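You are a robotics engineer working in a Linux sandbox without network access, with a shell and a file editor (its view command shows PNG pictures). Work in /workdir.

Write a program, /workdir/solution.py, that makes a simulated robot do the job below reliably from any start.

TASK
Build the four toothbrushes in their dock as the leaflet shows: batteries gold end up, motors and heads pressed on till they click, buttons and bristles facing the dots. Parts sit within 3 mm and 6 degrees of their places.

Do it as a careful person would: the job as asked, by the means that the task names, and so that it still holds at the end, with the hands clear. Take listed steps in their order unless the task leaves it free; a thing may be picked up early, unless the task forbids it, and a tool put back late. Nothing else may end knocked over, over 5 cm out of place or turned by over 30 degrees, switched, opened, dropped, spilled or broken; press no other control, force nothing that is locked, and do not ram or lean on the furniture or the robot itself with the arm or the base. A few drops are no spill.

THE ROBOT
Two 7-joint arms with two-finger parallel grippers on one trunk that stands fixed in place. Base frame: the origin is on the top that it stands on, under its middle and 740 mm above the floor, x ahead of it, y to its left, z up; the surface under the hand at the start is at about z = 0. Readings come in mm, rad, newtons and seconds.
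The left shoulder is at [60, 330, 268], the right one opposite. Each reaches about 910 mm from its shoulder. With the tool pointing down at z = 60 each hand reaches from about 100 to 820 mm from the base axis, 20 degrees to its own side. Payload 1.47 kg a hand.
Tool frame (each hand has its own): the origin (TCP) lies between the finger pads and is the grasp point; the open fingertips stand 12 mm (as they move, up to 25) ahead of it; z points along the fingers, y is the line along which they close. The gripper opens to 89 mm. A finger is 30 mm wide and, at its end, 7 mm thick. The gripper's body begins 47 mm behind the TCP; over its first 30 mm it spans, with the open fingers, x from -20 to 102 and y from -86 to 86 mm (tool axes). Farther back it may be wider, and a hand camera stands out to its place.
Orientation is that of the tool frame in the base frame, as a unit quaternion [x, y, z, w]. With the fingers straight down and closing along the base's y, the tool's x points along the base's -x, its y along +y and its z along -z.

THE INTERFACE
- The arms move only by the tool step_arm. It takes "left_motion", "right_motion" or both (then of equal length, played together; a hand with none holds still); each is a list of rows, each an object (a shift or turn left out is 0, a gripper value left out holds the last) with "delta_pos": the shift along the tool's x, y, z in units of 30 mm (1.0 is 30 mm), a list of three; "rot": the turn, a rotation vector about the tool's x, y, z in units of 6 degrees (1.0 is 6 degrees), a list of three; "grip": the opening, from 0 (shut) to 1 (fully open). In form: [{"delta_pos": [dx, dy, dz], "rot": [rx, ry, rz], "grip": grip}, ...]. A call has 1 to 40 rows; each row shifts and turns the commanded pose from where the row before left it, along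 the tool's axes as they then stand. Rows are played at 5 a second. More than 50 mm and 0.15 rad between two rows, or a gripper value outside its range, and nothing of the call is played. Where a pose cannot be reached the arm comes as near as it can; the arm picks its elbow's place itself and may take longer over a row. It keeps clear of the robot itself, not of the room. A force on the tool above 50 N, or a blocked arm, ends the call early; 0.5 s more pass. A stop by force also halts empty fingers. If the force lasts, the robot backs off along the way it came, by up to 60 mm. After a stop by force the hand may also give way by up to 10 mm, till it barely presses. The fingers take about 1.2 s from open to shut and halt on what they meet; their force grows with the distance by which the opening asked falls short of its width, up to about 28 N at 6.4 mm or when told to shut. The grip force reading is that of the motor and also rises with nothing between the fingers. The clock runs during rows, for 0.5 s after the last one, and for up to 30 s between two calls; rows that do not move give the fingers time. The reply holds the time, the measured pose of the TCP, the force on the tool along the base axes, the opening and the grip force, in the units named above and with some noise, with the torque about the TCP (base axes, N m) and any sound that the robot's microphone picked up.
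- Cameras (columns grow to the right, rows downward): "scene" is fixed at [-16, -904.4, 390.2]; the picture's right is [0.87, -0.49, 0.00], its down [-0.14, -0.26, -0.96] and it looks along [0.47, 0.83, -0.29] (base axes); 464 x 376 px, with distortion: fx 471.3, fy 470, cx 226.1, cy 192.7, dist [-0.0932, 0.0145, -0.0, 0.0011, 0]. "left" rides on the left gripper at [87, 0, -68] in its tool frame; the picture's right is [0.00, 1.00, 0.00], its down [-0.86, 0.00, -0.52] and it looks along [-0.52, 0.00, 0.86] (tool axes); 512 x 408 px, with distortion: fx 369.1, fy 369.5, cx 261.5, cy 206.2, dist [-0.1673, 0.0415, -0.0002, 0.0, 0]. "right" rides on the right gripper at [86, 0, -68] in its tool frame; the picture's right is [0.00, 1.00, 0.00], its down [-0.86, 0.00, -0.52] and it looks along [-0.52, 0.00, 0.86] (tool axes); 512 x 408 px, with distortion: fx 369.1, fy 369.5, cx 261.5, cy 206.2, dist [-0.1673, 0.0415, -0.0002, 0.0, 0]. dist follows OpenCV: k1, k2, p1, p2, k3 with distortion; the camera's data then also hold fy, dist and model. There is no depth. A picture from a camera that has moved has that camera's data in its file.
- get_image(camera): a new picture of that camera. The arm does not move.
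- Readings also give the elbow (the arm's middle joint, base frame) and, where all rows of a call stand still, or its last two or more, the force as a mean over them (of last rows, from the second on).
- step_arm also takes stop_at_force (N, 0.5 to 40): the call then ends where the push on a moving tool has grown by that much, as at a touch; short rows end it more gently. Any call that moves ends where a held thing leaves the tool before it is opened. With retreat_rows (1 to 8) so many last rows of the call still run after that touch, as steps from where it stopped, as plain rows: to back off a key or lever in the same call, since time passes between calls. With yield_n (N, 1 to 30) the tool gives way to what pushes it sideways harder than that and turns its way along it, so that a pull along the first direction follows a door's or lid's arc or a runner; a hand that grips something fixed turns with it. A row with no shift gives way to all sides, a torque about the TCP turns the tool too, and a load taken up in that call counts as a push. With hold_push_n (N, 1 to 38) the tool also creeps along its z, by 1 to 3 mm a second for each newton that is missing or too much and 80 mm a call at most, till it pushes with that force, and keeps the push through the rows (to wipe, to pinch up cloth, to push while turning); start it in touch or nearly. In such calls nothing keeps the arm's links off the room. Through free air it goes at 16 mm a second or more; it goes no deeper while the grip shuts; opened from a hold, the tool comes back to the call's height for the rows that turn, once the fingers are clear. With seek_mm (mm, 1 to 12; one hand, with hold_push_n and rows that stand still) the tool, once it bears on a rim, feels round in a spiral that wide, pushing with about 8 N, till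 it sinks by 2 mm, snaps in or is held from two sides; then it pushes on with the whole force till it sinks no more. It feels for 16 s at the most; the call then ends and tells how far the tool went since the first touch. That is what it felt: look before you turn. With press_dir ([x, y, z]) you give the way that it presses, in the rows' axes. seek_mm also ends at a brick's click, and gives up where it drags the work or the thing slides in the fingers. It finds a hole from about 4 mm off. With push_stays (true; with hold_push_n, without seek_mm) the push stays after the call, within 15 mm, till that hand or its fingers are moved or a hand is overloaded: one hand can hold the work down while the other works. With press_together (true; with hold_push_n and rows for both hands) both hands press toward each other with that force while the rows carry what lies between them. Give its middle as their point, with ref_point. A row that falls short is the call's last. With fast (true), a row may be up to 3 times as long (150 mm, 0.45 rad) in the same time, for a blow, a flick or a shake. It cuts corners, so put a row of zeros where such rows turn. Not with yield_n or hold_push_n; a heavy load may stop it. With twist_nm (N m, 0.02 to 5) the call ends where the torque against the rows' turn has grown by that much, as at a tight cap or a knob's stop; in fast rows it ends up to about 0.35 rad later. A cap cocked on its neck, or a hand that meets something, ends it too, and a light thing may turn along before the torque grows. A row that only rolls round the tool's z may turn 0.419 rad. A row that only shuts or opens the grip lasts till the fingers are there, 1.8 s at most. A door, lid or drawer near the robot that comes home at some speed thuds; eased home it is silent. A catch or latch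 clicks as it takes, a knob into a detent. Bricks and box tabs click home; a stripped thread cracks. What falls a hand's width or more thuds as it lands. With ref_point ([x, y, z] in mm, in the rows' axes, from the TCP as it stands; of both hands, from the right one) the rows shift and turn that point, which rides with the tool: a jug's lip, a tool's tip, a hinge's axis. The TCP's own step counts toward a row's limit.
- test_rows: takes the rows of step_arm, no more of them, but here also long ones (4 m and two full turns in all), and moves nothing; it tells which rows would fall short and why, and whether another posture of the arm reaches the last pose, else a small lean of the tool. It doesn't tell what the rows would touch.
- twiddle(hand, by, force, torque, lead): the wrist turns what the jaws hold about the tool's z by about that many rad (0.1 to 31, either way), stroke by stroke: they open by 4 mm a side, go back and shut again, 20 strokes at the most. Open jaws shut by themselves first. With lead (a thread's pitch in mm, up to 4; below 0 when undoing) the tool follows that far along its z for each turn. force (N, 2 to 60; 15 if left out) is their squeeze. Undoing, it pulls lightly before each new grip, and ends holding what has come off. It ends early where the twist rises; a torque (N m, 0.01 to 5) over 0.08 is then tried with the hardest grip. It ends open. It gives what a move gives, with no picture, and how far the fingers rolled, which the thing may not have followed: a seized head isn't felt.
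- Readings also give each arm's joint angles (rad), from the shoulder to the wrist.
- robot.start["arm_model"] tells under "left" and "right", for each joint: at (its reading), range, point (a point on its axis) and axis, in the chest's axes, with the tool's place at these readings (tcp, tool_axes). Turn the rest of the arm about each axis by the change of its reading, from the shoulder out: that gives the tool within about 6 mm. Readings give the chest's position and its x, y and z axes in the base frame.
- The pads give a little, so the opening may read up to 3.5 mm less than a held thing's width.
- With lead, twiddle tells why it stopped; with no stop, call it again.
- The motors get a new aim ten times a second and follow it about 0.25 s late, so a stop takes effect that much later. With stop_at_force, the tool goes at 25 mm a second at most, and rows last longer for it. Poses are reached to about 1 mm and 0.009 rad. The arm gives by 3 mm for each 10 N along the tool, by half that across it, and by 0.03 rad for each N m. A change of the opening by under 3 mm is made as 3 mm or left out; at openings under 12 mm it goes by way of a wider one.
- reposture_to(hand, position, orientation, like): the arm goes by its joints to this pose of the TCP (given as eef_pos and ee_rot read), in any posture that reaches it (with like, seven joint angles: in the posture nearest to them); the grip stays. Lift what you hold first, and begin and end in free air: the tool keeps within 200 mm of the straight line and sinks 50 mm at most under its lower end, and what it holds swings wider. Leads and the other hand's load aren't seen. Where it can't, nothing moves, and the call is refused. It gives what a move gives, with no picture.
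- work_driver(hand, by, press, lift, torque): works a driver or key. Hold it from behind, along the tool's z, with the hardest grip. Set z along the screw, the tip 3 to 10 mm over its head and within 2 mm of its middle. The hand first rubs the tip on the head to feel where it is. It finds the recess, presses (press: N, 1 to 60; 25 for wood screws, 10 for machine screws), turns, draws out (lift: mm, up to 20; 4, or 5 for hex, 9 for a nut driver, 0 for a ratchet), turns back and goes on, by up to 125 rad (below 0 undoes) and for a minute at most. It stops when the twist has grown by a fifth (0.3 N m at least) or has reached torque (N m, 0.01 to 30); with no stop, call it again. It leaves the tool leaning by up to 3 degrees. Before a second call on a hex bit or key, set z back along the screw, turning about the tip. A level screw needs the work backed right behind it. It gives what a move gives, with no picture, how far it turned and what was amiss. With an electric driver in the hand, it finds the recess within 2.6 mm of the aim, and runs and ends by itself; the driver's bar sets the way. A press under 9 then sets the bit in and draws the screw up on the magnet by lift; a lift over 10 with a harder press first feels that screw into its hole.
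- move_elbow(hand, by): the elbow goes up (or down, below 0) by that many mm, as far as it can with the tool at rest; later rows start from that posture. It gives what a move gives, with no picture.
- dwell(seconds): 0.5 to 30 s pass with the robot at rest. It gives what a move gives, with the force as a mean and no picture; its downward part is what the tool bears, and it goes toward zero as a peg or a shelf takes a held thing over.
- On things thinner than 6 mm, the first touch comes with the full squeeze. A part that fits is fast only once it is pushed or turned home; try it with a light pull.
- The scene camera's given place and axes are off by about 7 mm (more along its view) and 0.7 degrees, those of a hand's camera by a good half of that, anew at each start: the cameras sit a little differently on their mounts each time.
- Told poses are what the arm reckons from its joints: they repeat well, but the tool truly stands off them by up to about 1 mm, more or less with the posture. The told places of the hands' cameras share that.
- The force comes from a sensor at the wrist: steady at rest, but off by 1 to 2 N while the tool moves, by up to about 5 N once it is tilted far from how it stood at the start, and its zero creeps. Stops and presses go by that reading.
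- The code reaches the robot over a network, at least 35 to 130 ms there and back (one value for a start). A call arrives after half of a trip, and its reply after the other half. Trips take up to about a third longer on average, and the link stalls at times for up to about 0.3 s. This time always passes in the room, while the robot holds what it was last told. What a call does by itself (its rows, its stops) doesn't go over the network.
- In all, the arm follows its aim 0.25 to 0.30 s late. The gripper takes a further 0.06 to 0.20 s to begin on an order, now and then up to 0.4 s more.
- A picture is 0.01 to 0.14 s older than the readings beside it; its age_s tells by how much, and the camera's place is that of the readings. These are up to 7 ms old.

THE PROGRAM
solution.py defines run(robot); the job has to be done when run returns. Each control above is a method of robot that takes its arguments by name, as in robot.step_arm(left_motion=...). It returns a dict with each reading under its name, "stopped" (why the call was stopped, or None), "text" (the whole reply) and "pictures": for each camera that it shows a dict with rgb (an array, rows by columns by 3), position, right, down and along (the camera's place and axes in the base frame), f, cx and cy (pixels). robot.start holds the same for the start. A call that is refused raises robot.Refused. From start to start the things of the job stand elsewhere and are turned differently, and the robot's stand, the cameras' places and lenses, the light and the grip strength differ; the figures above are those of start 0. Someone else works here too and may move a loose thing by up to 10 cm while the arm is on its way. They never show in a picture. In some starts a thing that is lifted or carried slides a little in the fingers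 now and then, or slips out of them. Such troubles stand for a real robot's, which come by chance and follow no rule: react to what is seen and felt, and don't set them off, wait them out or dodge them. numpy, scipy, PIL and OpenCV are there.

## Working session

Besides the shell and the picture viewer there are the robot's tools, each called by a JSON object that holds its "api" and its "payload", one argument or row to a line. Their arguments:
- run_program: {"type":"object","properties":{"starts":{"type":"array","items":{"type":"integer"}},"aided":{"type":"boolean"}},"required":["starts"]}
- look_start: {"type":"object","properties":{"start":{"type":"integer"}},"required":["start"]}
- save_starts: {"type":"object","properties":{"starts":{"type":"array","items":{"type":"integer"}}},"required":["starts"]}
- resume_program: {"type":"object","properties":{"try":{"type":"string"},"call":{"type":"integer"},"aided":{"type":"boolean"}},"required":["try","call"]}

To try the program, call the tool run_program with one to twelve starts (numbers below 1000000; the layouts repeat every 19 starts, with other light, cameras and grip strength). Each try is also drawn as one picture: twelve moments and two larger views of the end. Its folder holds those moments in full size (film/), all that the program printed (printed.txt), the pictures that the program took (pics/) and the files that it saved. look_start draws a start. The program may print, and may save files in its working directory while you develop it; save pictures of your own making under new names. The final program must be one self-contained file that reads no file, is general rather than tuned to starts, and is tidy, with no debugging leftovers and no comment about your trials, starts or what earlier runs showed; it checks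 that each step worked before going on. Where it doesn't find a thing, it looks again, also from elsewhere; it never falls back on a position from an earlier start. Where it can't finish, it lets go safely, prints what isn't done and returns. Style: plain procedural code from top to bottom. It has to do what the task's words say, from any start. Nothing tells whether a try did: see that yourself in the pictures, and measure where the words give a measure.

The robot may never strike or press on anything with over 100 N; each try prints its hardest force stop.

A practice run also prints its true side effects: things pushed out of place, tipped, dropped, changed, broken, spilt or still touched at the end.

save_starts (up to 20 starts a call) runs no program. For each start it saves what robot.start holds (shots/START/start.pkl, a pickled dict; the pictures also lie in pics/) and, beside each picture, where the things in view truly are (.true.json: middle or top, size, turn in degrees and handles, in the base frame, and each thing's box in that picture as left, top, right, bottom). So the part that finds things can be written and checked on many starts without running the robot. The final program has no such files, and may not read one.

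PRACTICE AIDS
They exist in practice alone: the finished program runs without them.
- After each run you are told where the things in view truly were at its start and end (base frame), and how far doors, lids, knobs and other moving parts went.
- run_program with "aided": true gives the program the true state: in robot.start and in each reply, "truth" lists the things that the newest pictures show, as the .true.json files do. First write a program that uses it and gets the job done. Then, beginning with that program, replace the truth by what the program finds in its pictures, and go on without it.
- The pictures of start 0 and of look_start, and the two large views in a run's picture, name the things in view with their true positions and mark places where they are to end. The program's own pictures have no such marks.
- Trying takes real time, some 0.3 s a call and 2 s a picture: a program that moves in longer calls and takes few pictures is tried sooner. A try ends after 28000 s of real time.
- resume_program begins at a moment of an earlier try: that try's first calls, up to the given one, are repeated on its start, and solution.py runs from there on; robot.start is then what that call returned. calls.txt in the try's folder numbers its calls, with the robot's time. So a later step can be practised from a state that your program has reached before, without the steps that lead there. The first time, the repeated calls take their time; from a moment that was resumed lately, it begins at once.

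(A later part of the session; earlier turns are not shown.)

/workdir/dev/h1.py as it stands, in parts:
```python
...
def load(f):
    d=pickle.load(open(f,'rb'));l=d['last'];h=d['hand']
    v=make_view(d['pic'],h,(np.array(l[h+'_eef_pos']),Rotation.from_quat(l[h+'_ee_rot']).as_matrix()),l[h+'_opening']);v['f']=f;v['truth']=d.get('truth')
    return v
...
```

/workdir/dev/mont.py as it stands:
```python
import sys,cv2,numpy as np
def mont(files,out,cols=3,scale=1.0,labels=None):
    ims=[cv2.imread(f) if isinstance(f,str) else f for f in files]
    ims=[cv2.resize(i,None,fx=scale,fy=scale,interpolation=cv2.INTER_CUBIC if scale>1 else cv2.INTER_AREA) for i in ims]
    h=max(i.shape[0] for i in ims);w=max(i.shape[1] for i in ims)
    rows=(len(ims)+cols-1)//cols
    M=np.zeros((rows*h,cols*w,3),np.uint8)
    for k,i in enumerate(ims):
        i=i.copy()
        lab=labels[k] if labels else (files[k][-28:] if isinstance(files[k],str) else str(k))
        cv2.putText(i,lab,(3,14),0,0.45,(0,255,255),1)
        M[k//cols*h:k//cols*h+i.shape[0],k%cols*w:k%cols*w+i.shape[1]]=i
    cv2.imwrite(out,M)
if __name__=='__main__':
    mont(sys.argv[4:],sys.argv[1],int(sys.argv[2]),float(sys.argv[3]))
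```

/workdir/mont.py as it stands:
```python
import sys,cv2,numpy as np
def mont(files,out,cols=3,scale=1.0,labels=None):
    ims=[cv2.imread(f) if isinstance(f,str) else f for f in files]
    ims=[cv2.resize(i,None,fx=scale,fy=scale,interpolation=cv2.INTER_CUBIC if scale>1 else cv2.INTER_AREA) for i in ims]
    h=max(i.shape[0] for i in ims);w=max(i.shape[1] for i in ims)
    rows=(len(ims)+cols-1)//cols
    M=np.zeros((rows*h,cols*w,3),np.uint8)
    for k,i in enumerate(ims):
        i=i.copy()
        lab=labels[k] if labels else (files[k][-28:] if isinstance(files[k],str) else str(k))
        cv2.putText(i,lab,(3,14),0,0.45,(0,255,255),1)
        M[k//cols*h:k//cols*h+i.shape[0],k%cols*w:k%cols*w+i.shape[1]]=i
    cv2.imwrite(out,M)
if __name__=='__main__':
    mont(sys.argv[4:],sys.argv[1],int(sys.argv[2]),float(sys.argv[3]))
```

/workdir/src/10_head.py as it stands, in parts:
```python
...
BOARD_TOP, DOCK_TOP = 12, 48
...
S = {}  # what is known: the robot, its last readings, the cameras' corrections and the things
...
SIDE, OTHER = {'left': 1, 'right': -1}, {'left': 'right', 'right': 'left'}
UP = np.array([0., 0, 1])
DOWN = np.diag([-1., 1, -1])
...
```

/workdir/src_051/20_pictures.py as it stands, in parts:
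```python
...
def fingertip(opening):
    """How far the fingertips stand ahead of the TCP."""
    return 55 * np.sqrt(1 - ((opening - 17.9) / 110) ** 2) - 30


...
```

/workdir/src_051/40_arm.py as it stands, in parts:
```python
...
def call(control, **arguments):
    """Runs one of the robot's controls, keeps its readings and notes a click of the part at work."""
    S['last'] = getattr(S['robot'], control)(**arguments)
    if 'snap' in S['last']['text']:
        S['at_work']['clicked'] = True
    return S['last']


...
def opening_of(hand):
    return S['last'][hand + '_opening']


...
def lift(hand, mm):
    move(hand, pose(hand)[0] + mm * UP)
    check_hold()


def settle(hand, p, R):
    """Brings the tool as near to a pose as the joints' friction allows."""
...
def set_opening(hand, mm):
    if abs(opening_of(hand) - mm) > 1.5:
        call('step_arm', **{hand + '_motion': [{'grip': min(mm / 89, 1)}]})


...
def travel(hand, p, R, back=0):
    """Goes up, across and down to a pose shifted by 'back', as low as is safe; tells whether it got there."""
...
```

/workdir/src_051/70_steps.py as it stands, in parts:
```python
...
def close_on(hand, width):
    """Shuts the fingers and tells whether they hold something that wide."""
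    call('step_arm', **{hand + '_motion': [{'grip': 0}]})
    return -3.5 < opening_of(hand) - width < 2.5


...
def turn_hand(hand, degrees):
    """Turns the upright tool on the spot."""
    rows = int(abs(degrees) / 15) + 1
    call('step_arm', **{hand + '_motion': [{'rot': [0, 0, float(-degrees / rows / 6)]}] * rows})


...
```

{"api": "run_program", "payload": {
  "starts": [241,242,243,244,245,246]
}}

```text
start 241: the program ran to its end; ended at 2751 s after 2092 calls; force stops 0; side effects: none; picture: runs/051_start241/film.png
truly, at the start (base frame, mm): blue brush handle middle [413.0, 262.0, 51.0], turned -162.0 degrees; toothbrush battery middle [230.0, -235.0, 37.0], turned -175.0 degrees; yellow name ring middle [213.0, -443.0, 17.0], turned -10.0 degrees; pink brush handle middle [428.0, -140.0, 51.0], turned -12.0 degrees; toothbrush battery middle [317.0, 122.0, 37.0], turned -90.0 degrees; green name ring middle [318.0, -501.0, 17.0], turned 27.0 degrees; orange brush handle middle [492.0, 191.0, 51.0], turned -10.0 degrees; toothbrush battery middle [271.0, 63.0, 37.0], turned -107.0 degrees; purple name ring middle [196.0, -316.0, 5.0], turned -12.0 degrees; teal brush handle middle [365.0, 212.0, 51.0], turned 54.0 degrees; toothbrush battery middle [317.0, 246.0, 37.0], turned -90.0 degrees; red name ring middle [252.0, -342.0, 17.0], turned -2.0 degrees; blue brush motor middle [500.0, -261.0, 25.0], turned -154.0 degrees; blue brush head middle [360.0, -444.0, 50.0], turned -90.0 degrees; pink brush motor middle [425.0, -396.0, 25.0], turned -153.0 degrees; pink brush head middle [360.0, -320.0, 50.0], turned -90.0 degrees
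truly, at the end (base frame, mm): blue brush handle middle [330.0, -39.0, 59.0], turned -163.0 degrees; yellow name ring middle [331.0, -39.0, 149.0], turned -91.0 degrees; pink brush handle middle [330.0, -100.0, 59.0], turned -13.0 degrees; green name ring middle [330.0, -100.0, 149.0], turned 26.0 degrees; orange brush handle middle [330.0, -160.0, 59.0], turned 113.0 degrees; purple name ring middle [330.0, -160.0, 149.0], turned -134.0 degrees; teal brush handle middle [330.0, -219.0, 59.0], turned 54.0 degrees; red name ring middle [329.0, -219.0, 149.0], turned 1.0 degrees; blue brush motor middle [330.0, -39.0, 135.0], turned -90.0 degrees; blue brush head middle [328.0, -39.0, 192.0], turned -91.0 degrees; pink brush motor middle [330.0, -100.0, 135.0], turned -90.0 degrees; pink brush head middle [328.0, -100.0, 192.0], turned -89.0 degrees; orange brush motor middle [330.0, -160.0, 135.0], turned -89.0 degrees; orange brush head middle [328.0, -160.0, 192.0], turned -90.0 degrees; teal brush motor middle [330.0, -219.0, 135.0], turned -89.0 degrees; teal brush head middle [327.0, -219.0, 192.0], turned -90.0 degrees
Setback: the orange handle slipped out of the fingers
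Setback: the fingers missed the purple ring
Setback: the purple ring would not go in
Setback: the purple ring slipped out of the fingers
Setback: the teal head slipped out of the fingers
All four toothbrushes are built.

start 242: the program ran to its end; ended at 2184 s after 1528 calls; force stops 0; side effects: none; picture: runs/051_start242/film.png
truly, at the start (base frame, mm): blue brush handle middle [447.0, 335.0, 51.0], turned 23.0 degrees; toothbrush battery middle [234.0, 149.0, 37.0], turned 178.0 degrees; yellow name ring middle [284.0, -361.0, 17.0], turned 83.0 degrees; pink brush handle middle [488.0, 117.0, 51.0], turned -13.0 degrees; toothbrush battery middle [317.0, 222.0, 37.0], turned -90.0 degrees; green name ring middle [324.0, -404.0, 17.0], turned 2.0 degrees; orange brush handle middle [498.0, 352.0, 51.0], turned 167.0 degrees; toothbrush battery middle [317.0, 284.0, 37.0], turned -90.0 degrees; purple name ring middle [200.0, -194.0, 10.0], turned -179.0 degrees; teal brush handle middle [386.0, 275.0, 51.0], turned -144.0 degrees; toothbrush battery middle [279.0, 143.0, 37.0], turned 39.0 degrees; red name ring middle [194.0, -123.0, 10.0], turned -106.0 degrees; blue brush motor middle [490.0, -303.0, 24.0], turned -139.0 degrees; blue brush head middle [360.0, -344.0, 50.0], turned -90.0 degrees; pink brush motor middle [418.0, -398.0, 24.0], turned 101.0 degrees; pink brush head middle [360.0, -220.0, 50.0], turned -90.0 degrees
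truly, at the end (base frame, mm): blue brush handle middle [330.0, 60.0, 59.0], turned 24.0 degrees; yellow name ring middle [330.0, 60.0, 149.0], turned -166.0 degrees; pink brush handle middle [330.0, 1.0, 59.0], turned -14.0 degrees; green name ring middle [330.0, 0.0, 149.0], turned 0.0 degrees; orange brush handle middle [330.0, -59.0, 59.0], turned 167.0 degrees; toothbrush battery middle [331.0, -59.0, 87.0], turned -92.0 degrees; purple name ring middle [331.0, -59.0, 149.0], turned 161.0 degrees; teal brush handle middle [331.0, -119.0, 59.0], turned -146.0 degrees; toothbrush battery middle [330.0, -119.0, 87.0], turned 28.0 degrees; red name ring middle [330.0, -119.0, 149.0], turned -104.0 degrees; blue brush motor middle [330.0, 60.0, 135.0], turned -88.0 degrees; blue brush head middle [327.0, 60.0, 192.0], turned -89.0 degrees; pink brush motor middle [330.0, 1.0, 135.0], turned -88.0 degrees; pink brush head middle [327.0, 1.0, 192.0], turned -90.0 degrees; orange brush motor middle [330.0, -59.0, 135.0], turned -89.0 degrees; orange brush head middle [328.0, -59.0, 192.0], turned -89.0 degrees
Setback: the fingers missed the yellow ring
All four toothbrushes are built.

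start 243: the program ran to its end; ended at 2080 s after 1563 calls; force stops 0; side effects: none; picture: runs/051_start243/film.png
truly, at the start (base frame, mm): blue brush handle middle [455.0, 315.0, 51.0], turned -139.0 degrees; toothbrush battery middle [261.0, 177.0, 37.0], turned 157.0 degrees; yellow name ring middle [194.0, -337.0, 5.0], turned -176.0 degrees; pink brush handle middle [494.0, -24.0, 51.0], turned -18.0 degrees; toothbrush battery middle [291.0, 143.0, 37.0], turned 141.0 degrees; green name ring middle [102.0, -421.0, 5.0], turned -5.0 degrees; orange brush handle middle [426.0, 215.0, 51.0], turned -129.0 degrees; toothbrush battery middle [175.0, 175.0, 7.0], turned -91.0 degrees; purple name ring middle [157.0, -145.0, 5.0], turned -153.0 degrees; teal brush handle middle [362.0, 265.0, 51.0], turned 87.0 degrees; toothbrush battery middle [311.0, 386.0, 37.0], turned -132.0 degrees; red name ring middle [233.0, -160.0, 17.0], turned 169.0 degrees; blue brush motor middle [573.0, -232.0, 12.0], turned -155.0 degrees; blue brush head middle [360.0, -344.0, 50.0], turned -90.0 degrees; pink brush motor middle [459.0, -428.0, 25.0], turned 93.0 degrees; pink brush head middle [360.0, -220.0, 50.0], turned -90.0 degrees
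truly, at the end (base frame, mm): blue brush handle middle [330.0, 61.0, 59.0], turned -146.0 degrees; yellow name ring middle [329.0, 61.0, 149.0], turned 8.0 degrees; pink brush handle middle [330.0, 1.0, 59.0], turned -19.0 degrees; green name ring middle [330.0, 1.0, 149.0], turned -74.0 degrees; orange brush handle middle [331.0, -59.0, 59.0], turned -132.0 degrees; purple name ring middle [331.0, -60.0, 149.0], turned -154.0 degrees; teal brush handle middle [330.0, -120.0, 59.0], turned 84.0 degrees; red name ring middle [330.0, -120.0, 149.0], turned 170.0 degrees; blue brush motor middle [330.0, 61.0, 135.0], turned -89.0 degrees; blue brush head middle [328.0, 61.0, 192.0], turned -93.0 degrees; pink brush motor middle [330.0, 1.0, 135.0], turned -89.0 degrees; pink brush head middle [328.0, 1.0, 192.0], turned -91.0 degrees; orange brush motor middle [331.0, -59.0, 135.0], turned -89.0 degrees; orange brush head middle [328.0, -59.0, 192.0], turned -92.0 degrees; teal brush motor middle [330.0, -120.0, 135.0], turned -90.0 degrees; teal brush head middle [328.0, -120.0, 192.0], turned -92.0 degrees
All four toothbrushes are built.

start 244: the program ran to its end; ended at 2120 s after 1601 calls; force stops 0; side effects: none; picture: runs/051_start244/film.png
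truly, at the start (base frame, mm): blue brush handle middle [326.0, 177.0, 51.0], turned 64.0 degrees; toothbrush battery middle [182.0, 203.0, 25.0], turned 157.0 degrees; yellow name ring middle [197.0, -308.0, 10.0], turned -76.0 degrees; pink brush handle middle [494.0, 103.0, 51.0], turned -154.0 degrees; toothbrush battery middle [225.0, 241.0, 37.0], turned -67.0 degrees; green name ring middle [264.0, -388.0, 17.0], turned -112.0 degrees; orange brush handle middle [509.0, 411.0, 51.0], turned -175.0 degrees; toothbrush battery middle [274.0, 219.0, 37.0], turned -150.0 degrees; purple name ring middle [85.0, -139.0, 5.0], turned 114.0 degrees; teal brush handle middle [381.0, 365.0, 51.0], turned 71.0 degrees; toothbrush battery middle [317.0, 396.0, 37.0], turned -90.0 degrees; red name ring middle [245.0, -196.0, 17.0], turned -126.0 degrees; blue brush motor middle [534.0, -236.0, 12.0], turned -4.0 degrees; blue brush head middle [360.0, -294.0, 50.0], turned -90.0 degrees; pink brush motor middle [453.0, -304.0, 25.0], turned -112.0 degrees; pink brush head middle [360.0, -170.0, 50.0], turned -90.0 degrees
truly, at the end (base frame, mm): blue brush handle middle [330.0, 110.0, 59.0], turned 64.0 degrees; toothbrush battery middle [330.0, -9.0, 87.0], turned -120.0 degrees; yellow name ring middle [330.0, 110.0, 149.0], turned -89.0 degrees; pink brush handle middle [330.0, 50.0, 59.0], turned -154.0 degrees; green name ring middle [331.0, 50.0, 149.0], turned 158.0 degrees; orange brush handle middle [330.0, -10.0, 59.0], turned -177.0 degrees; toothbrush battery middle [330.0, -70.0, 87.0], turned -144.0 degrees; purple name ring middle [330.0, -10.0, 149.0], turned 114.0 degrees; teal brush handle middle [330.0, -69.0, 59.0], turned 75.0 degrees;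 toothbrush battery middle [330.0, 50.0, 87.0], turned -93.0 degrees; red name ring middle [330.0, -69.0, 149.0], turned -128.0 degrees; blue brush motor middle [330.0, 110.0, 135.0], turned -90.0 degrees; blue brush head middle [327.0, 110.0, 192.0], turned -91.0 degrees; pink brush motor middle [330.0, 50.0, 135.0], turned -91.0 degrees; pink brush head middle [328.0, 50.0, 192.0], turned -91.0 degrees; orange brush motor middle [330.0, -10.0, 135.0], turned -90.0 degrees
Setback: the gold battery is not where it was
Setback: there is no way to grip the yellow ring
All four toothbrushes are built.

start 245: the program ran to its end; ended at 2025 s after 1480 calls; force stops 0; side effects: none; picture: runs/051_start245/film.png
truly, at the start (base frame, mm): blue brush handle middle [371.0, 229.0, 51.0], turned 141.0 degrees; toothbrush battery middle [175.0, -97.0, 7.0], turned 90.0 degrees; yellow name ring middle [250.0, -322.0, 17.0], turned 127.0 degrees; pink brush handle middle [495.0, 118.0, 51.0], turned 60.0 degrees; toothbrush battery middle [298.0, 160.0, 37.0], turned 143.0 degrees; green name ring middle [212.0, -420.0, 17.0], turned -90.0 degrees; orange brush handle middle [500.0, 227.0, 51.0], turned 141.0 degrees; toothbrush battery middle [317.0, 284.0, 37.0], turned -90.0 degrees; purple name ring middle [230.0, -279.0, 17.0], turned -172.0 degrees; teal brush handle middle [435.0, 378.0, 51.0], turned 128.0 degrees; toothbrush battery middle [245.0, 185.0, 37.0], turned 96.0 degrees; red name ring middle [249.0, -103.0, 17.0], turned 143.0 degrees; blue brush motor middle [459.0, -157.0, 24.0], turned 87.0 degrees; blue brush head middle [360.0, -344.0, 50.0], turned -90.0 degrees; pink brush motor middle [408.0, -437.0, 24.0], turned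 28.0 degrees; pink brush head middle [360.0, -220.0, 50.0], turned -90.0 degrees
truly, at the end (base frame, mm): blue brush handle middle [330.0, 60.0, 59.0], turned 143.0 degrees; yellow name ring middle [330.0, 61.0, 149.0], turned 174.0 degrees; pink brush handle middle [329.0, 1.0, 59.0], turned 60.0 degrees; toothbrush battery middle [329.0, -59.0, 87.0], turned 147.0 degrees; green name ring middle [329.0, 0.0, 149.0], turned -31.0 degrees; orange brush handle middle [330.0, -60.0, 59.0], turned 141.0 degrees; toothbrush battery middle [330.0, 0.0, 87.0], turned -92.0 degrees; purple name ring middle [330.0, -60.0, 149.0], turned -43.0 degrees; teal brush handle middle [330.0, -120.0, 59.0], turned 127.0 degrees; toothbrush battery middle [330.0, 61.0, 87.0], turned 104.0 degrees; red name ring middle [329.0, -120.0, 149.0], turned 143.0 degrees; blue brush motor middle [330.0, 60.0, 135.0], turned -89.0 degrees; blue brush head middle [328.0, 60.0, 192.0], turned -90.0 degrees; pink brush motor middle [329.0, 1.0, 135.0], turned -89.0 degrees; pink brush head middle [327.0, 0.0, 192.0], turned -90.0 degrees; orange brush motor middle [330.0, -60.0, 135.0], turned -90.0 degrees
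Setback: the fingers missed the purple ring
All four toothbrushes are built.

start 246: the program ran to its end; ended at 2665 s after 1862 calls; force stops 0; side effects: none; picture: runs/051_start246/film.png
truly, at the start (base frame, mm): blue brush handle middle [297.0, 353.0, 51.0], turned -24.0 degrees; toothbrush battery middle [247.0, 216.0, 37.0], turned -32.0 degrees; yellow name ring middle [259.0, -390.0, 17.0], turned -118.0 degrees; pink brush handle middle [377.0, 44.0, 51.0], turned -73.0 degrees; toothbrush battery middle [128.0, 207.0, 7.0], turned -89.0 degrees; green name ring middle [81.0, -256.0, 5.0], turned 146.0 degrees; orange brush handle middle [388.0, 492.0, 12.0], turned 176.0 degrees; toothbrush battery middle [126.0, 257.0, 7.0], turned 88.0 degrees; purple name ring middle [258.0, -222.0, 17.0], turned -94.0 degrees; teal brush handle middle [409.0, 250.0, 51.0], turned 104.0 degrees; toothbrush battery middle [267.0, 396.0, 37.0], turned -90.0 degrees; red name ring middle [42.0, -121.0, 5.0], turned -88.0 degrees; blue brush motor middle [495.0, -213.0, 13.0], turned 15.0 degrees; blue brush head middle [310.0, -294.0, 50.0], turned -90.0 degrees; pink brush motor middle [456.0, -360.0, 24.0], turned 168.0 degrees; pink brush head middle [310.0, -170.0, 50.0], turned -90.0 degrees
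truly, at the end (base frame, mm): blue brush handle middle [280.0, 111.0, 59.0], turned -26.0 degrees; yellow name ring middle [279.0, 110.0, 149.0], turned -119.0 degrees; pink brush handle middle [279.0, 50.0, 59.0], turned -75.0 degrees; green name ring middle [279.0, 50.0, 149.0], turned 70.0 degrees; orange brush handle middle [279.0, -10.0, 59.0], turned 97.0 degrees; purple name ring middle [279.0, -11.0, 149.0], turned -91.0 degrees; teal brush handle middle [280.0, -69.0, 59.0], turned 101.0 degrees; red name ring middle [280.0, -69.0, 150.0], turned 89.0 degrees; blue brush motor middle [280.0, 111.0, 135.0], turned -91.0 degrees; blue brush head middle [277.0, 111.0, 192.0], turned -90.0 degrees; pink brush motor middle [279.0, 50.0, 135.0], turned -91.0 degrees; pink brush head middle [277.0, 50.0, 192.0], turned -90.0 degrees; orange brush motor middle [279.0, -10.0, 135.0], turned -88.0 degrees; orange brush head middle [277.0, -10.0, 192.0], turned -90.0 degrees; teal brush motor middle [280.0, -69.0, 136.0], turned -93.0 degrees; teal brush head middle [277.0, -69.0, 193.0], turned -90.0 degrees
Setback: the gold battery is not where it was
Setback: there is no way to grip the green ring
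Setback: there is no way to grip the green ring
Setback: the green ring slipped out of the fingers
All four toothbrushes are built.
```

```bash
cd /workdir && md5sum solution.py final_051.py && ls runs | tail -8 && cat dev/vf.py && python3 dev/vf.py 241 242 243 244 245 246
```

```text
6b50ed59ed338ba535cc72c446e96fa5  solution.py
6b50ed59ed338ba535cc72c446e96fa5  final_051.py
050_start226
050_start227
051_start241
051_start242
051_start243
051_start244
051_start245
051_start246
import sys,glob,json,cv2,numpy as np,os
sys.path.insert(0,'/workdir/dev')
from mont import mont
ims=[];L=[]
for r in sys.argv[1:]:
    r=glob.glob(f'/workdir/runs/*_start{r}')[-1]
    F=sorted(glob.glob(r+'/pics/*.json'),key=lambda f:int(os.path.basename(f).split('_')[0]));J=[json.load(open(f)) for f in F]
    def views(z,lo,hi):return [f for f,j in zip(F,J) if abs(j['position'][2]-z)<3 and lo<-j['along'][2]<hi and j['position'][0]<240 and 'scene' not in f]
    bat=views(239.4,0.5,0.65);fr=views(306.4,0.5,0.65)
    for f in (bat[-1],fr[-2],fr[-1]):
        im=cv2.imread(f[:-5]+'.png');im=cv2.rotate((255*(im/255.)**0.8).astype(np.uint8),cv2.ROTATE_180);ims.append(im);L.append(r[-3:]+' '+os.path.basename(f)[:-5])
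mont(ims,'/workdir/v/a.png',6,0.62,L)
```

View /workdir/v/a.png

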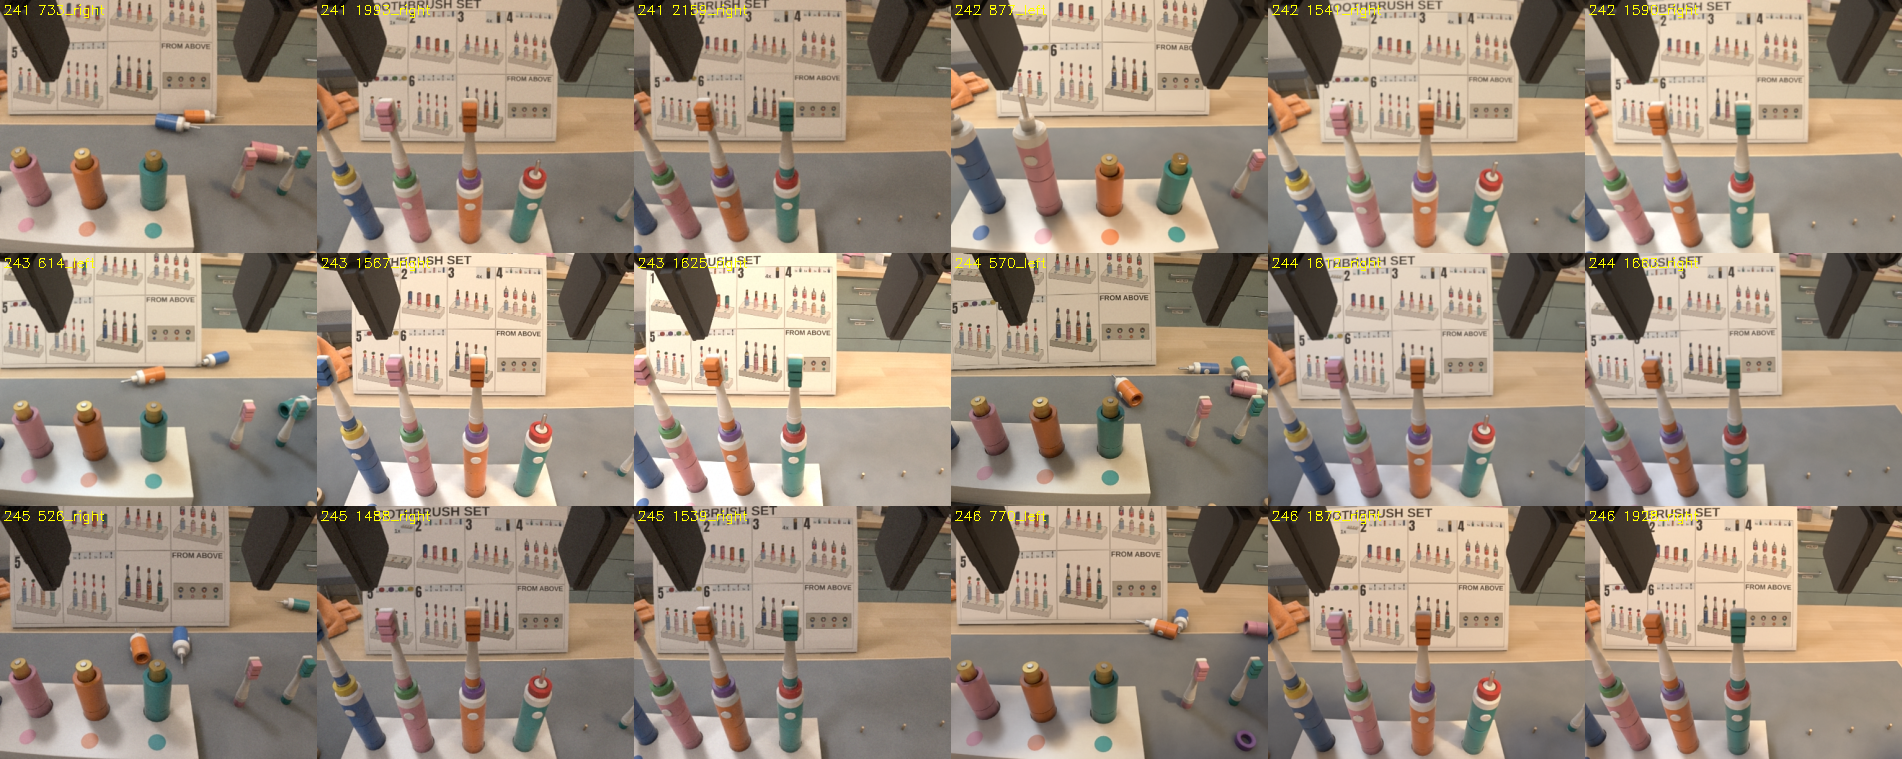

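View /workdir/runs/051_start246/film.png

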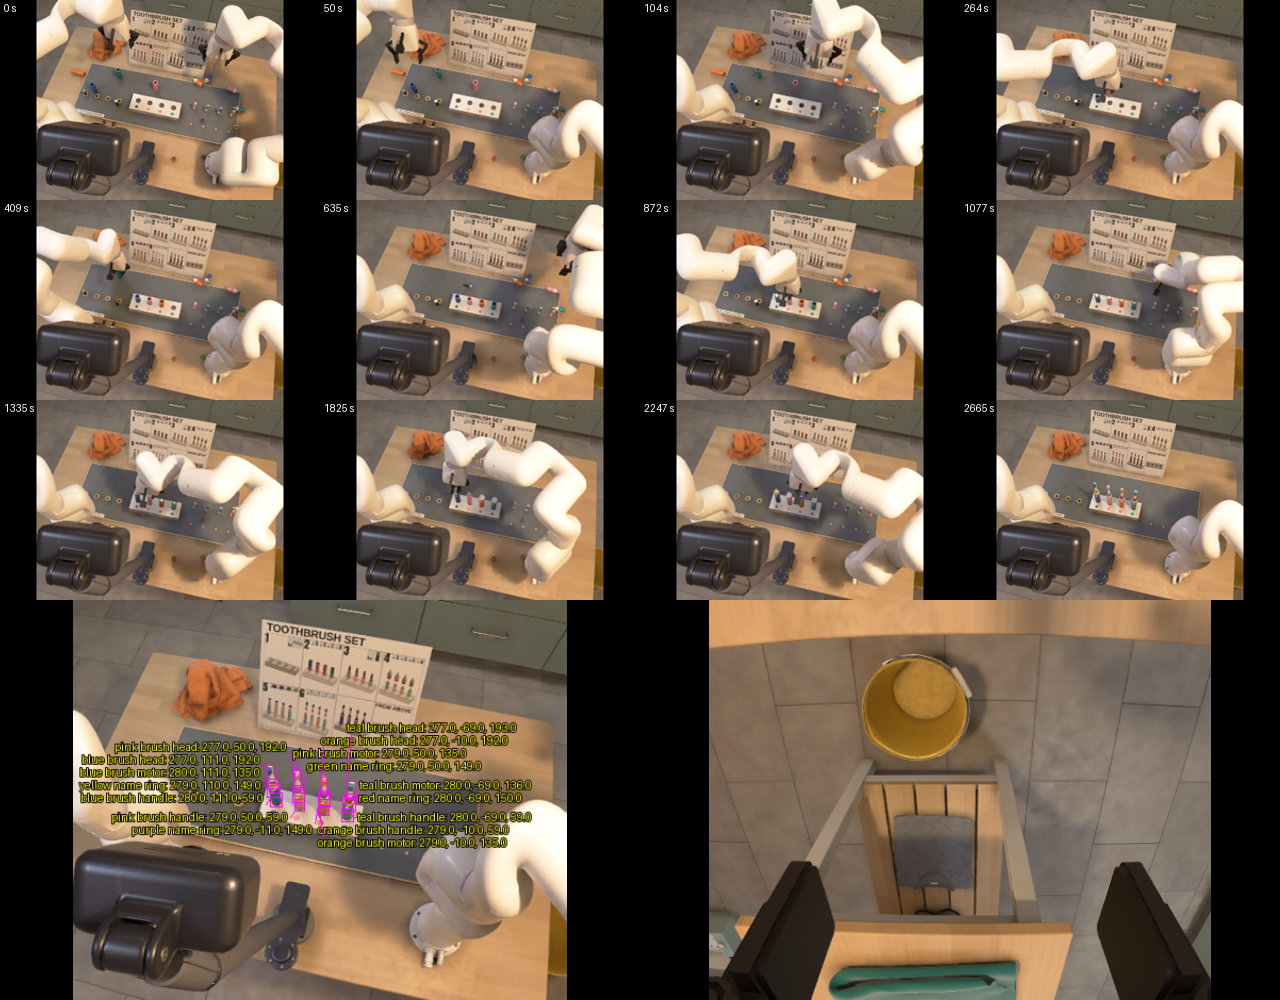

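```bash
cd /workdir && ls runs/051_start246 runs/051_start246/film | head -40; head -5 runs/051_start246/calls.txt; grep -c . runs/051_start246/calls.txt; grep -n -i -E "snap|click|thud|hold_push" runs/051_start246/calls.txt | cut -c1-260 | head -40
```

```text
runs/051_start246:
calls.txt
film
film.png
pics
printed.txt
solution.py

runs/051_start246/film:
00_0s.png
01_50s.png
02_104s.png
03_264s.png
04_409s.png
05_635s.png
06_872s.png
07_1077s.png
08_1335s.png
09_1825s.png
10_2247s.png
11_2665s.png
1 1.7 s reposture_to
2 3.2 s reposture_to
3 4.7 s reposture_to
4 6.2 s reposture_to
5 7.2 s dwell
1862
```

```bash
cd /workdir && cat dev/trace.py; cat runs/051_start246/printed.txt; python3 - <<'E'
import glob,json,os,numpy as np
r='runs/051_start246'
F=sorted(glob.glob(r+'/pics/*.json'),key=lambda f:int(os.path.basename(f).split('_')[0]))
print(json.load(open(F[5])))
for f in F:
    j=json.load(open(f));n=int(os.path.basename(f).split('_')[0])
    if 1000<n<1400 or n>1860: print(os.path.basename(f),np.round(j['position']),np.round(j['along'],2))
E
```

```text
# ---- development tracing
import sys,pickle,time,traceback
_print=print
np.set_printoptions(precision=1,suppress=True,linewidth=200)
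_LOG=open('log.txt','w');_N={'call':0,'pic':0,'depth':0}
def note(*a):
    print(f"[{_N['call']}|{_N['pic']}] "+' '*_N['depth']+' '.join(str(x) for x in a),file=_LOG,flush=True)
S['note']=note
def _short(x):
    if isinstance(x,dict):return name(x) if 'kind' in x else 'view' if 'lab' in x else ('score %.2f'%x['score']+(' p%s tilt %.0f'%(x['p'],tilt_of(x)) if 'p' in x else '')) if 'score' in x else 'dict'
    if isinstance(x,(list,tuple)):return '('+','.join(_short(y) for y in x[:4])+')'
    if isinstance(x,np.ndarray):return 'R(yaw %.1f pitch %.1f)'%(wrap(heading(x[:,1])-90),np.degrees(np.arcsin(np.clip(x[2,0],-1,1)))) if x.shape==(3,3) else str(x) if x.size<8 else 'arr'
    if isinstance(x,float):return '%.2f'%x
    return str(x)
def _wrap(n,before=False,extra=None):
    f=globals()[n]
    def g(*a,**k):
        if before:note('>',n,*map(_short,a))
        _N['depth']+=1
        try:r=f(*a,**k)
        except Trouble as t:
            note('TROUBLE',n,t);raise
        finally:_N['depth']-=1
        if not before:note(n,*map(_short,a),'->',_short(r),extra(*a) if extra else '')
        return r
    globals()[n]=g
class _Robot:
    def __init__(s,r):s.r=r;s.start=r.start;s.Refused=r.Refused
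    def __getattr__(s,n):
        def g(**k):
            _N['call']+=1
            try:r=getattr(s.r,n)(**k)
            except s.Refused as e:_N['call']-=1;note('REFUSED',n,str(e)[:100],*([np.round(x,2).tolist() for x in(joint_angles(k['hand']),k.get('like',0),pose(k['hand'])[0],k['position'])] if n=='reposture_to' else []));raise
            if n=='get_image':
                _N['pic']+=1;h=k['camera'];_N['truth']=r.get('truth')
                keepS={a:b for a,b in S.items() if a not in('robot','last','note')}
                pickle.dump({'pic':r['pictures'][h],'truth':r.get('truth'),'last':{a:b for a,b in S['last'].items() if a not in('pictures','truth','arm_model')},'hand':h,'S':keepS,'call':_N['call']},open(f"{_N['pic']:03d}.pkl",'wb'))
            elif n=='test_rows':
                if 'every row' not in r['text']:note('TEST',_N.get('goal',''),r['text'].split('short:')[-1][:250].replace('the arm would meet ','').replace('posture','post.').replace(' reaches the last pose',''))
            elif r['stopped'] or 'heard' in r['text']:
                h=k.get('hand') or ('left' if 'left_motion' in k else 'right')
                note('  stop' if r['stopped'] else '  sound',r[h+'_eef_pos'],r[h+'_force'],'' if 'as was asked' in str(r['stopped']) else r['stopped'],[l for l in r['text'].split('\n') if 'heard' in l])
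            if n not in('test_rows','get_image') and S.get('held'):
                h=S['held']['hand'];o=r[h+'_opening']
                if abs(o-_N.get('op',o))>0.4 and _N.get('who') is S['held']['grasp']:note('  OPENING',_N['op'],'->',o,r[h+'_grip_force'])
                _N['op'],_N['who']=o,S['held']['grasp']
            return r
        return g
_HALF={'handle':39,'battery':25,'motor':37,'ring':4.5,'head':38}
def _true(q,p=None,R=None):
    p,R=(q['p'],q['R']) if p is None else (p,R)
    c=p+R@[2*(q['kind']=='head'),0,_HALF[q['kind']]]
    T=[t for t in _N.get('truth') or [] if 'centre' in t and q['kind'] in t['name'] and (q['kind']=='battery' or q['colour'] in t['name'])]
    if not T:return ' T?'
    t=min(T,key=lambda t:np.linalg.norm(t['centre']-c));e=t['centre']-c
    if q['kind']=='battery' and np.linalg.norm(e)>35:return ' T?'
    return ' T%s tilt %s yaw %s'%(e,t['tilt'],t['yaw'])+(' OFF' if np.linalg.norm(e)>3 else '')
def _held(q,v):
    f,t=q['grasp']['in_hand'];tp,tR=v['tool']
    return 'd %s'%(q['grasp']['seen'][0]-f)+' foot %s'%f+_true(q,tp+tR@f,tR@t)+' vs %.0f'%tilt_of({'R':tR@t})
def _inh(p,*a):
    f,t=p['grasp']['in_hand'];return 'in_hand %s axis %s'%(f,np.round(t[:,2]*57.3,1))
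for _n in('install','survey','inspect','insert','set_down','click_motor','get_bearings','check_dock','recover','make_room','click_head'):_wrap(_n,True)
_wrap('button_bearing',extra=lambda q,v:_true(q))
for _n in('fit_target','fit_dock','shows','bore_shows'):_wrap(_n)
_wrap('close_on',extra=lambda h,w:'%.1f'%opening_of(h))
_wrap('press_home',extra=lambda q:'%s %s %s'%(q['clicked'],pose(q['hand'])[0],S['last'][q['hand']+'_force']))
_wrap('calibrate',extra=lambda h,v:'%s %s %.1f'%(S['mount'][h],S['dock'][0],heading(S['dock'][1][:,0])))
_wrap('fit_held',extra=_held)
_wrap('is_seated',extra=lambda q:_true(q))
_wrap('refine',extra=lambda p,*a:'score %.2f mid %s tilt %.0f head %.0f'%(p['score'],middle(p),tilt_of(p),heading(p['R'][:,2 if tilt_of(p)%180>1 else 0]))+_true(p))
_wrap('pick',extra=lambda p,*a:p['hand']+' '+_inh(p)+' cost %.1f %s op %.1f'%(p['grasp']['cost'],_short(p['grasp']['R']),opening_of(p['hand'])))
_wrap('find_parts',extra=lambda v,P:' '.join('%s:%s'%(q['kind'][:2],'--' if q['state']=='lost' else '%d'%(100*q['score'])) for q in P))
_wrap('let_go',extra=lambda p,s:'%s tilt %.1f'%(p['p'],tilt_of(p)))
_move,_inr=move,in_reach
def _rel(p,R):return 'p%s r %.0f yaw %.0f pitch %.0f'%(p,np.linalg.norm(off_post(p)),wrap(heading(R[:,1])-90-heading(off_post(p))),np.degrees(np.arcsin(R[2,0])))
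def in_reach(h,p,R):
    _N['goal']=h[0]+' '+_rel(p,R)+' q'+str(joint_angles(h));return _inr(h,p,R)
def move(h,p,R=None,*a,**k):
    r=_move(h,p,R,*a,**k)
    if not r and np.linalg.norm(pose(h)[0]-p)>2.4:note('  SHORT',h[0],_rel(p,pose(h)[1]),'by',pose(h)[0]-p,joint_angles(h),S['last']['text'][:90].replace('\n',' '))
    return r
_run=run
def run(robot):
    t0=time.time();c0=time.process_time()
    try:_run(_Robot(robot))
    except Exception:
        note('CRASH',traceback.format_exc());print('CRASH',traceback.format_exc()[-300:])
    note('END real %.0f cpu %.0f sim %.0f'%(time.time()-t0,time.process_time()-c0,S['last']['t']))
Setback: the gold battery is not where it was
Setback: there is no way to grip the green ring
Setback: there is no way to grip the green ring
Setback: the green ring slipped out of the fingers
All four toothbrushes are built.
{'position': [278.8, 78.0, 272.6], 'right': [-0.1791, 0.9504, -0.2542], 'down': [0.9681, 0.2161, 0.1263], 'along': [0.1749, -0.2235, -0.9589], 'f': 369.1, 'cx': 261.5, 'cy': 206.2, 'fy': 369.5, 'dist': [-0.1673, 0.0415, -0.0002, 0.0, 0], 'model': 'radial', 'age_s': 0.029}
1002_right.json [196.  49. 220.] [ 0.51 -0.   -0.86]
1014_right.json [196.  49. 221.] [ 0.51  0.   -0.86]
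1022_right.json [518. -79. 190.] [-0.35 -0.59 -0.73]
1025_right.json [ 408. -266.  191.] [ 0.35  0.59 -0.73]
1028_right.json [ 369. -117.  191.] [ 0.59 -0.35 -0.73]
1038_right.json [ 425. -239.  146.] [ 0.31  0.54 -0.78]
1044_right.json [ 426. -238.  146.] [ 0.31  0.54 -0.78]
1058_right.json [401. -33. 191.] [-0.   -0.69 -0.73]
1061_right.json [ 402. -250.  191.] [ 0.    0.68 -0.73]
1064_right.json [ 294. -142.  191.] [ 0.68 -0.   -0.73]
1072_right.json [ 402. -134.  201.] [ 0.   -0.24 -0.97]
1082_right.json [155. -12. 180.] [ 0.97  0.   -0.25]
1089_right.json [155. -12. 157.] [ 0.97  0.   -0.25]
1102_right.json [142. -12. 253.] [ 0.82 -0.   -0.57]
1117_right.json [195. -12. 220.] [ 0.52 -0.01 -0.85]
1127_right.json [195. -11. 219.] [ 0.52 -0.   -0.85]
1137_right.json [195. -12. 219.] [ 0.52 -0.   -0.85]
1146_right.json [195. -12. 219.] [ 0.52 -0.   -0.85]
1153_right.json [196. -12. 220.] [ 0.51 -0.   -0.86]
1165_right.json [195. -12. 220.] [ 0.52  0.   -0.86]
1175_right.json [ 361. -297.  191.] [-0.02 -0.69 -0.72]
1178_right.json [ 355. -513.  192.] [ 0.03  0.68 -0.73]
1181_right.json [ 250. -401.  191.] [ 0.68 -0.02 -0.73]
1191_right.json [ 355. -491.  164.] [ 0.02  0.51 -0.86]
1201_right.json [ 354. -490.  164.] [ 0.02  0.52 -0.85]
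1214_right.json [401. -34. 191.] [-0.   -0.68 -0.73]
1218_right.json [ 401. -250.  191.] [ 0.    0.68 -0.73]
1221_right.json [ 292. -142.  191.] [ 0.68 -0.01 -0.73]
1229_right.json [ 402. -134.  200.] [ 0.   -0.24 -0.97]
1242_right.json [154. -72. 181.] [ 0.97  0.   -0.25]
1249_right.json [155. -72. 156.] [ 0.97  0.   -0.25]
1261_right.json [141. -71. 252.] [ 0.82 -0.   -0.57]
1276_right.json [195. -72. 220.] [ 0.52 -0.   -0.86]
1282_right.json [195. -72. 220.] [ 0.52 -0.   -0.85]
1293_right.json [194. -72. 219.] [ 0.52  0.   -0.85]
1303_right.json [195. -72. 220.] [ 0.52 -0.   -0.85]
1315_right.json [195. -73. 221.] [ 0.51 -0.   -0.86]
1324_right.json [ 166. -447.  183.] [ 0.62  0.21 -0.75]
1328_right.json [ 314. -300.  183.] [-0.34 -0.59 -0.73]
1331_right.json [ 314. -487.  184.] [-0.34  0.59 -0.73]
1338_right.json [ 192. -391.  179.] [ 0.28 -0.01 -0.96]
1348_right.json [214. 108. 325.] [ 0.28 -0.   -0.96]
1355_right.json [216. 108. 301.] [ 0.28 -0.   -0.96]
1368_right.json [142. 108. 313.] [ 0.82 -0.   -0.57]
1373_right.json [ 129. -107.  246.] [-0.2  -0.66 -0.73]
1379_right.json [  -2. -125.  247.] [ 0.45 -0.47 -0.76]
1385_right.json [ 228. -196.  247.] [-0.64 -0.14 -0.76]
1393_right.json [135. -84. 127.] [-0.26 -0.88 -0.4 ]
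1870_right.json [142. -12. 313.] [ 0.82 -0.   -0.57]
1873_right.json [142. -12. 306.] [ 0.82  0.   -0.57]
1876_right.json [238. -11. 343.] [ 0.43 -0.   -0.91]
1879_right.json [ 206. -234.  217.] [ 0.68 -0.   -0.73]
1882_right.json [ 368. -139.  217.] [-0.34 -0.6  -0.73]
1885_right.json [ 369. -327.  217.] [-0.34  0.59 -0.73]
1892_right.json [ 227. -234.  187.] [ 0.52 -0.   -0.85]
1906_right.json [196. -73. 333.] [ 0.52 -0.   -0.86]
1910_right.json [195. -71. 310.] [ 0.52 -0.   -0.86]
1914_right.json [194. -71. 293.] [ 0.52  0.   -0.85]
1925_right.json [142. -71. 312.] [ 0.82 -0.   -0.57]
1928_right.json [141. -71. 306.] [ 0.82 -0.   -0.57]
1931_right.json [238. -71. 343.] [ 0.43 -0.   -0.9 ]
```

```bash
cd /workdir && cat > dev/latch.py <<'E'

def run(robot):
    S.update(robot=robot, last=robot.start, model=MODEL, chest=np.array(robot.start['chest position']),
             mount={hand: np.zeros(6) for hand in SIDE}, white={}, parts=[], cloths=[], decoys=[], held=None, at_work={})
    S.update(dock=(np.array([279.5, 20.5, DOCK_TOP]), np.eye(3)), board=(np.array([312., 20, BOARD_TOP]), np.eye(3)), leaflet=(np.array([500., 0, 0]), np.eye(3)))
    def show(tag):
        r=robot.get_image(camera='scene')
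        print(tag,[(t['name'][:16],t.get('centre'),t.get('yaw')) for t in r.get('truth',[]) if 'teal' in t['name'] or 'red' in t['name'] or 'orange brush' in t['name']])
    show('before')
    h='right'
    set_opening(h,21.5)
    p=np.array([279.6,-69.2,154+48+fingertip(11.5)])
    print(travel(h,p,DOWN,np.array([0,0,90.])))
    settle(h,p+20*UP,DOWN);settle(h,p,DOWN)
    print(close_on(h,11.5),opening_of(h))
    turn_hand(h,12);show('turned');turn_hand(h,-12);show('back')
    for f in (12,18,24,30):
        r=call('step_arm',right_motion=[{'delta_pos':[0,0,0]}]*6,hold_push_n=f)
        print(f,r['right_eef_pos'],r['right_force'],[l for l in r['text'].split('\n') if 'heard' in l])
    set_opening(h,21.5);show('pressed')
    close_on(h,11.5);turn_hand(h,12);show('turned');turn_hand(h,-12)
    set_opening(h,21.5);lift(h,60);show('end')
E
python3 - <<'E'
import pickle,glob
f=sorted(glob.glob('/workdir/shots/*/start.pkl'))[0]
print(f, pickle.load(open(f,'rb'))['arm_model'].keys())
E
grep -n "arm_model\|MODEL" dev/corner.py | head
```

```text
/workdir/shots/0/start.pkl dict_keys(['left', 'right'])
```

{"api": "save_starts", "payload": {
  "starts": [246]
}}

```text
shots/246: start.pkl, pics/000_scene.true.json, pics/000_right.true.json, pics/000_left.true.json
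```

```bash
cd /workdir && python3 - <<'E'
import pickle,numpy as np,json,glob
m=pickle.load(open('shots/246/start.pkl','rb'))['arm_model']
def tol(x):
    if isinstance(x,dict):return {k:tol(v) for k,v in x.items()}
    return np.array(x).tolist() if not isinstance(x,str) else x
src=''.join(open(f).read() for f in sorted(glob.glob('src/*.py')))
open('solution.py','w').write(src+'\nMODEL='+repr(tol(m))+'\n'+open('dev/latch.py').read())
E
python3 -m py_compile solution.py; tail -2 runs/051_start246/calls.txt
```

```text
1861 2662.9 s reposture_to
1862 2664.7 s reposture_to
```

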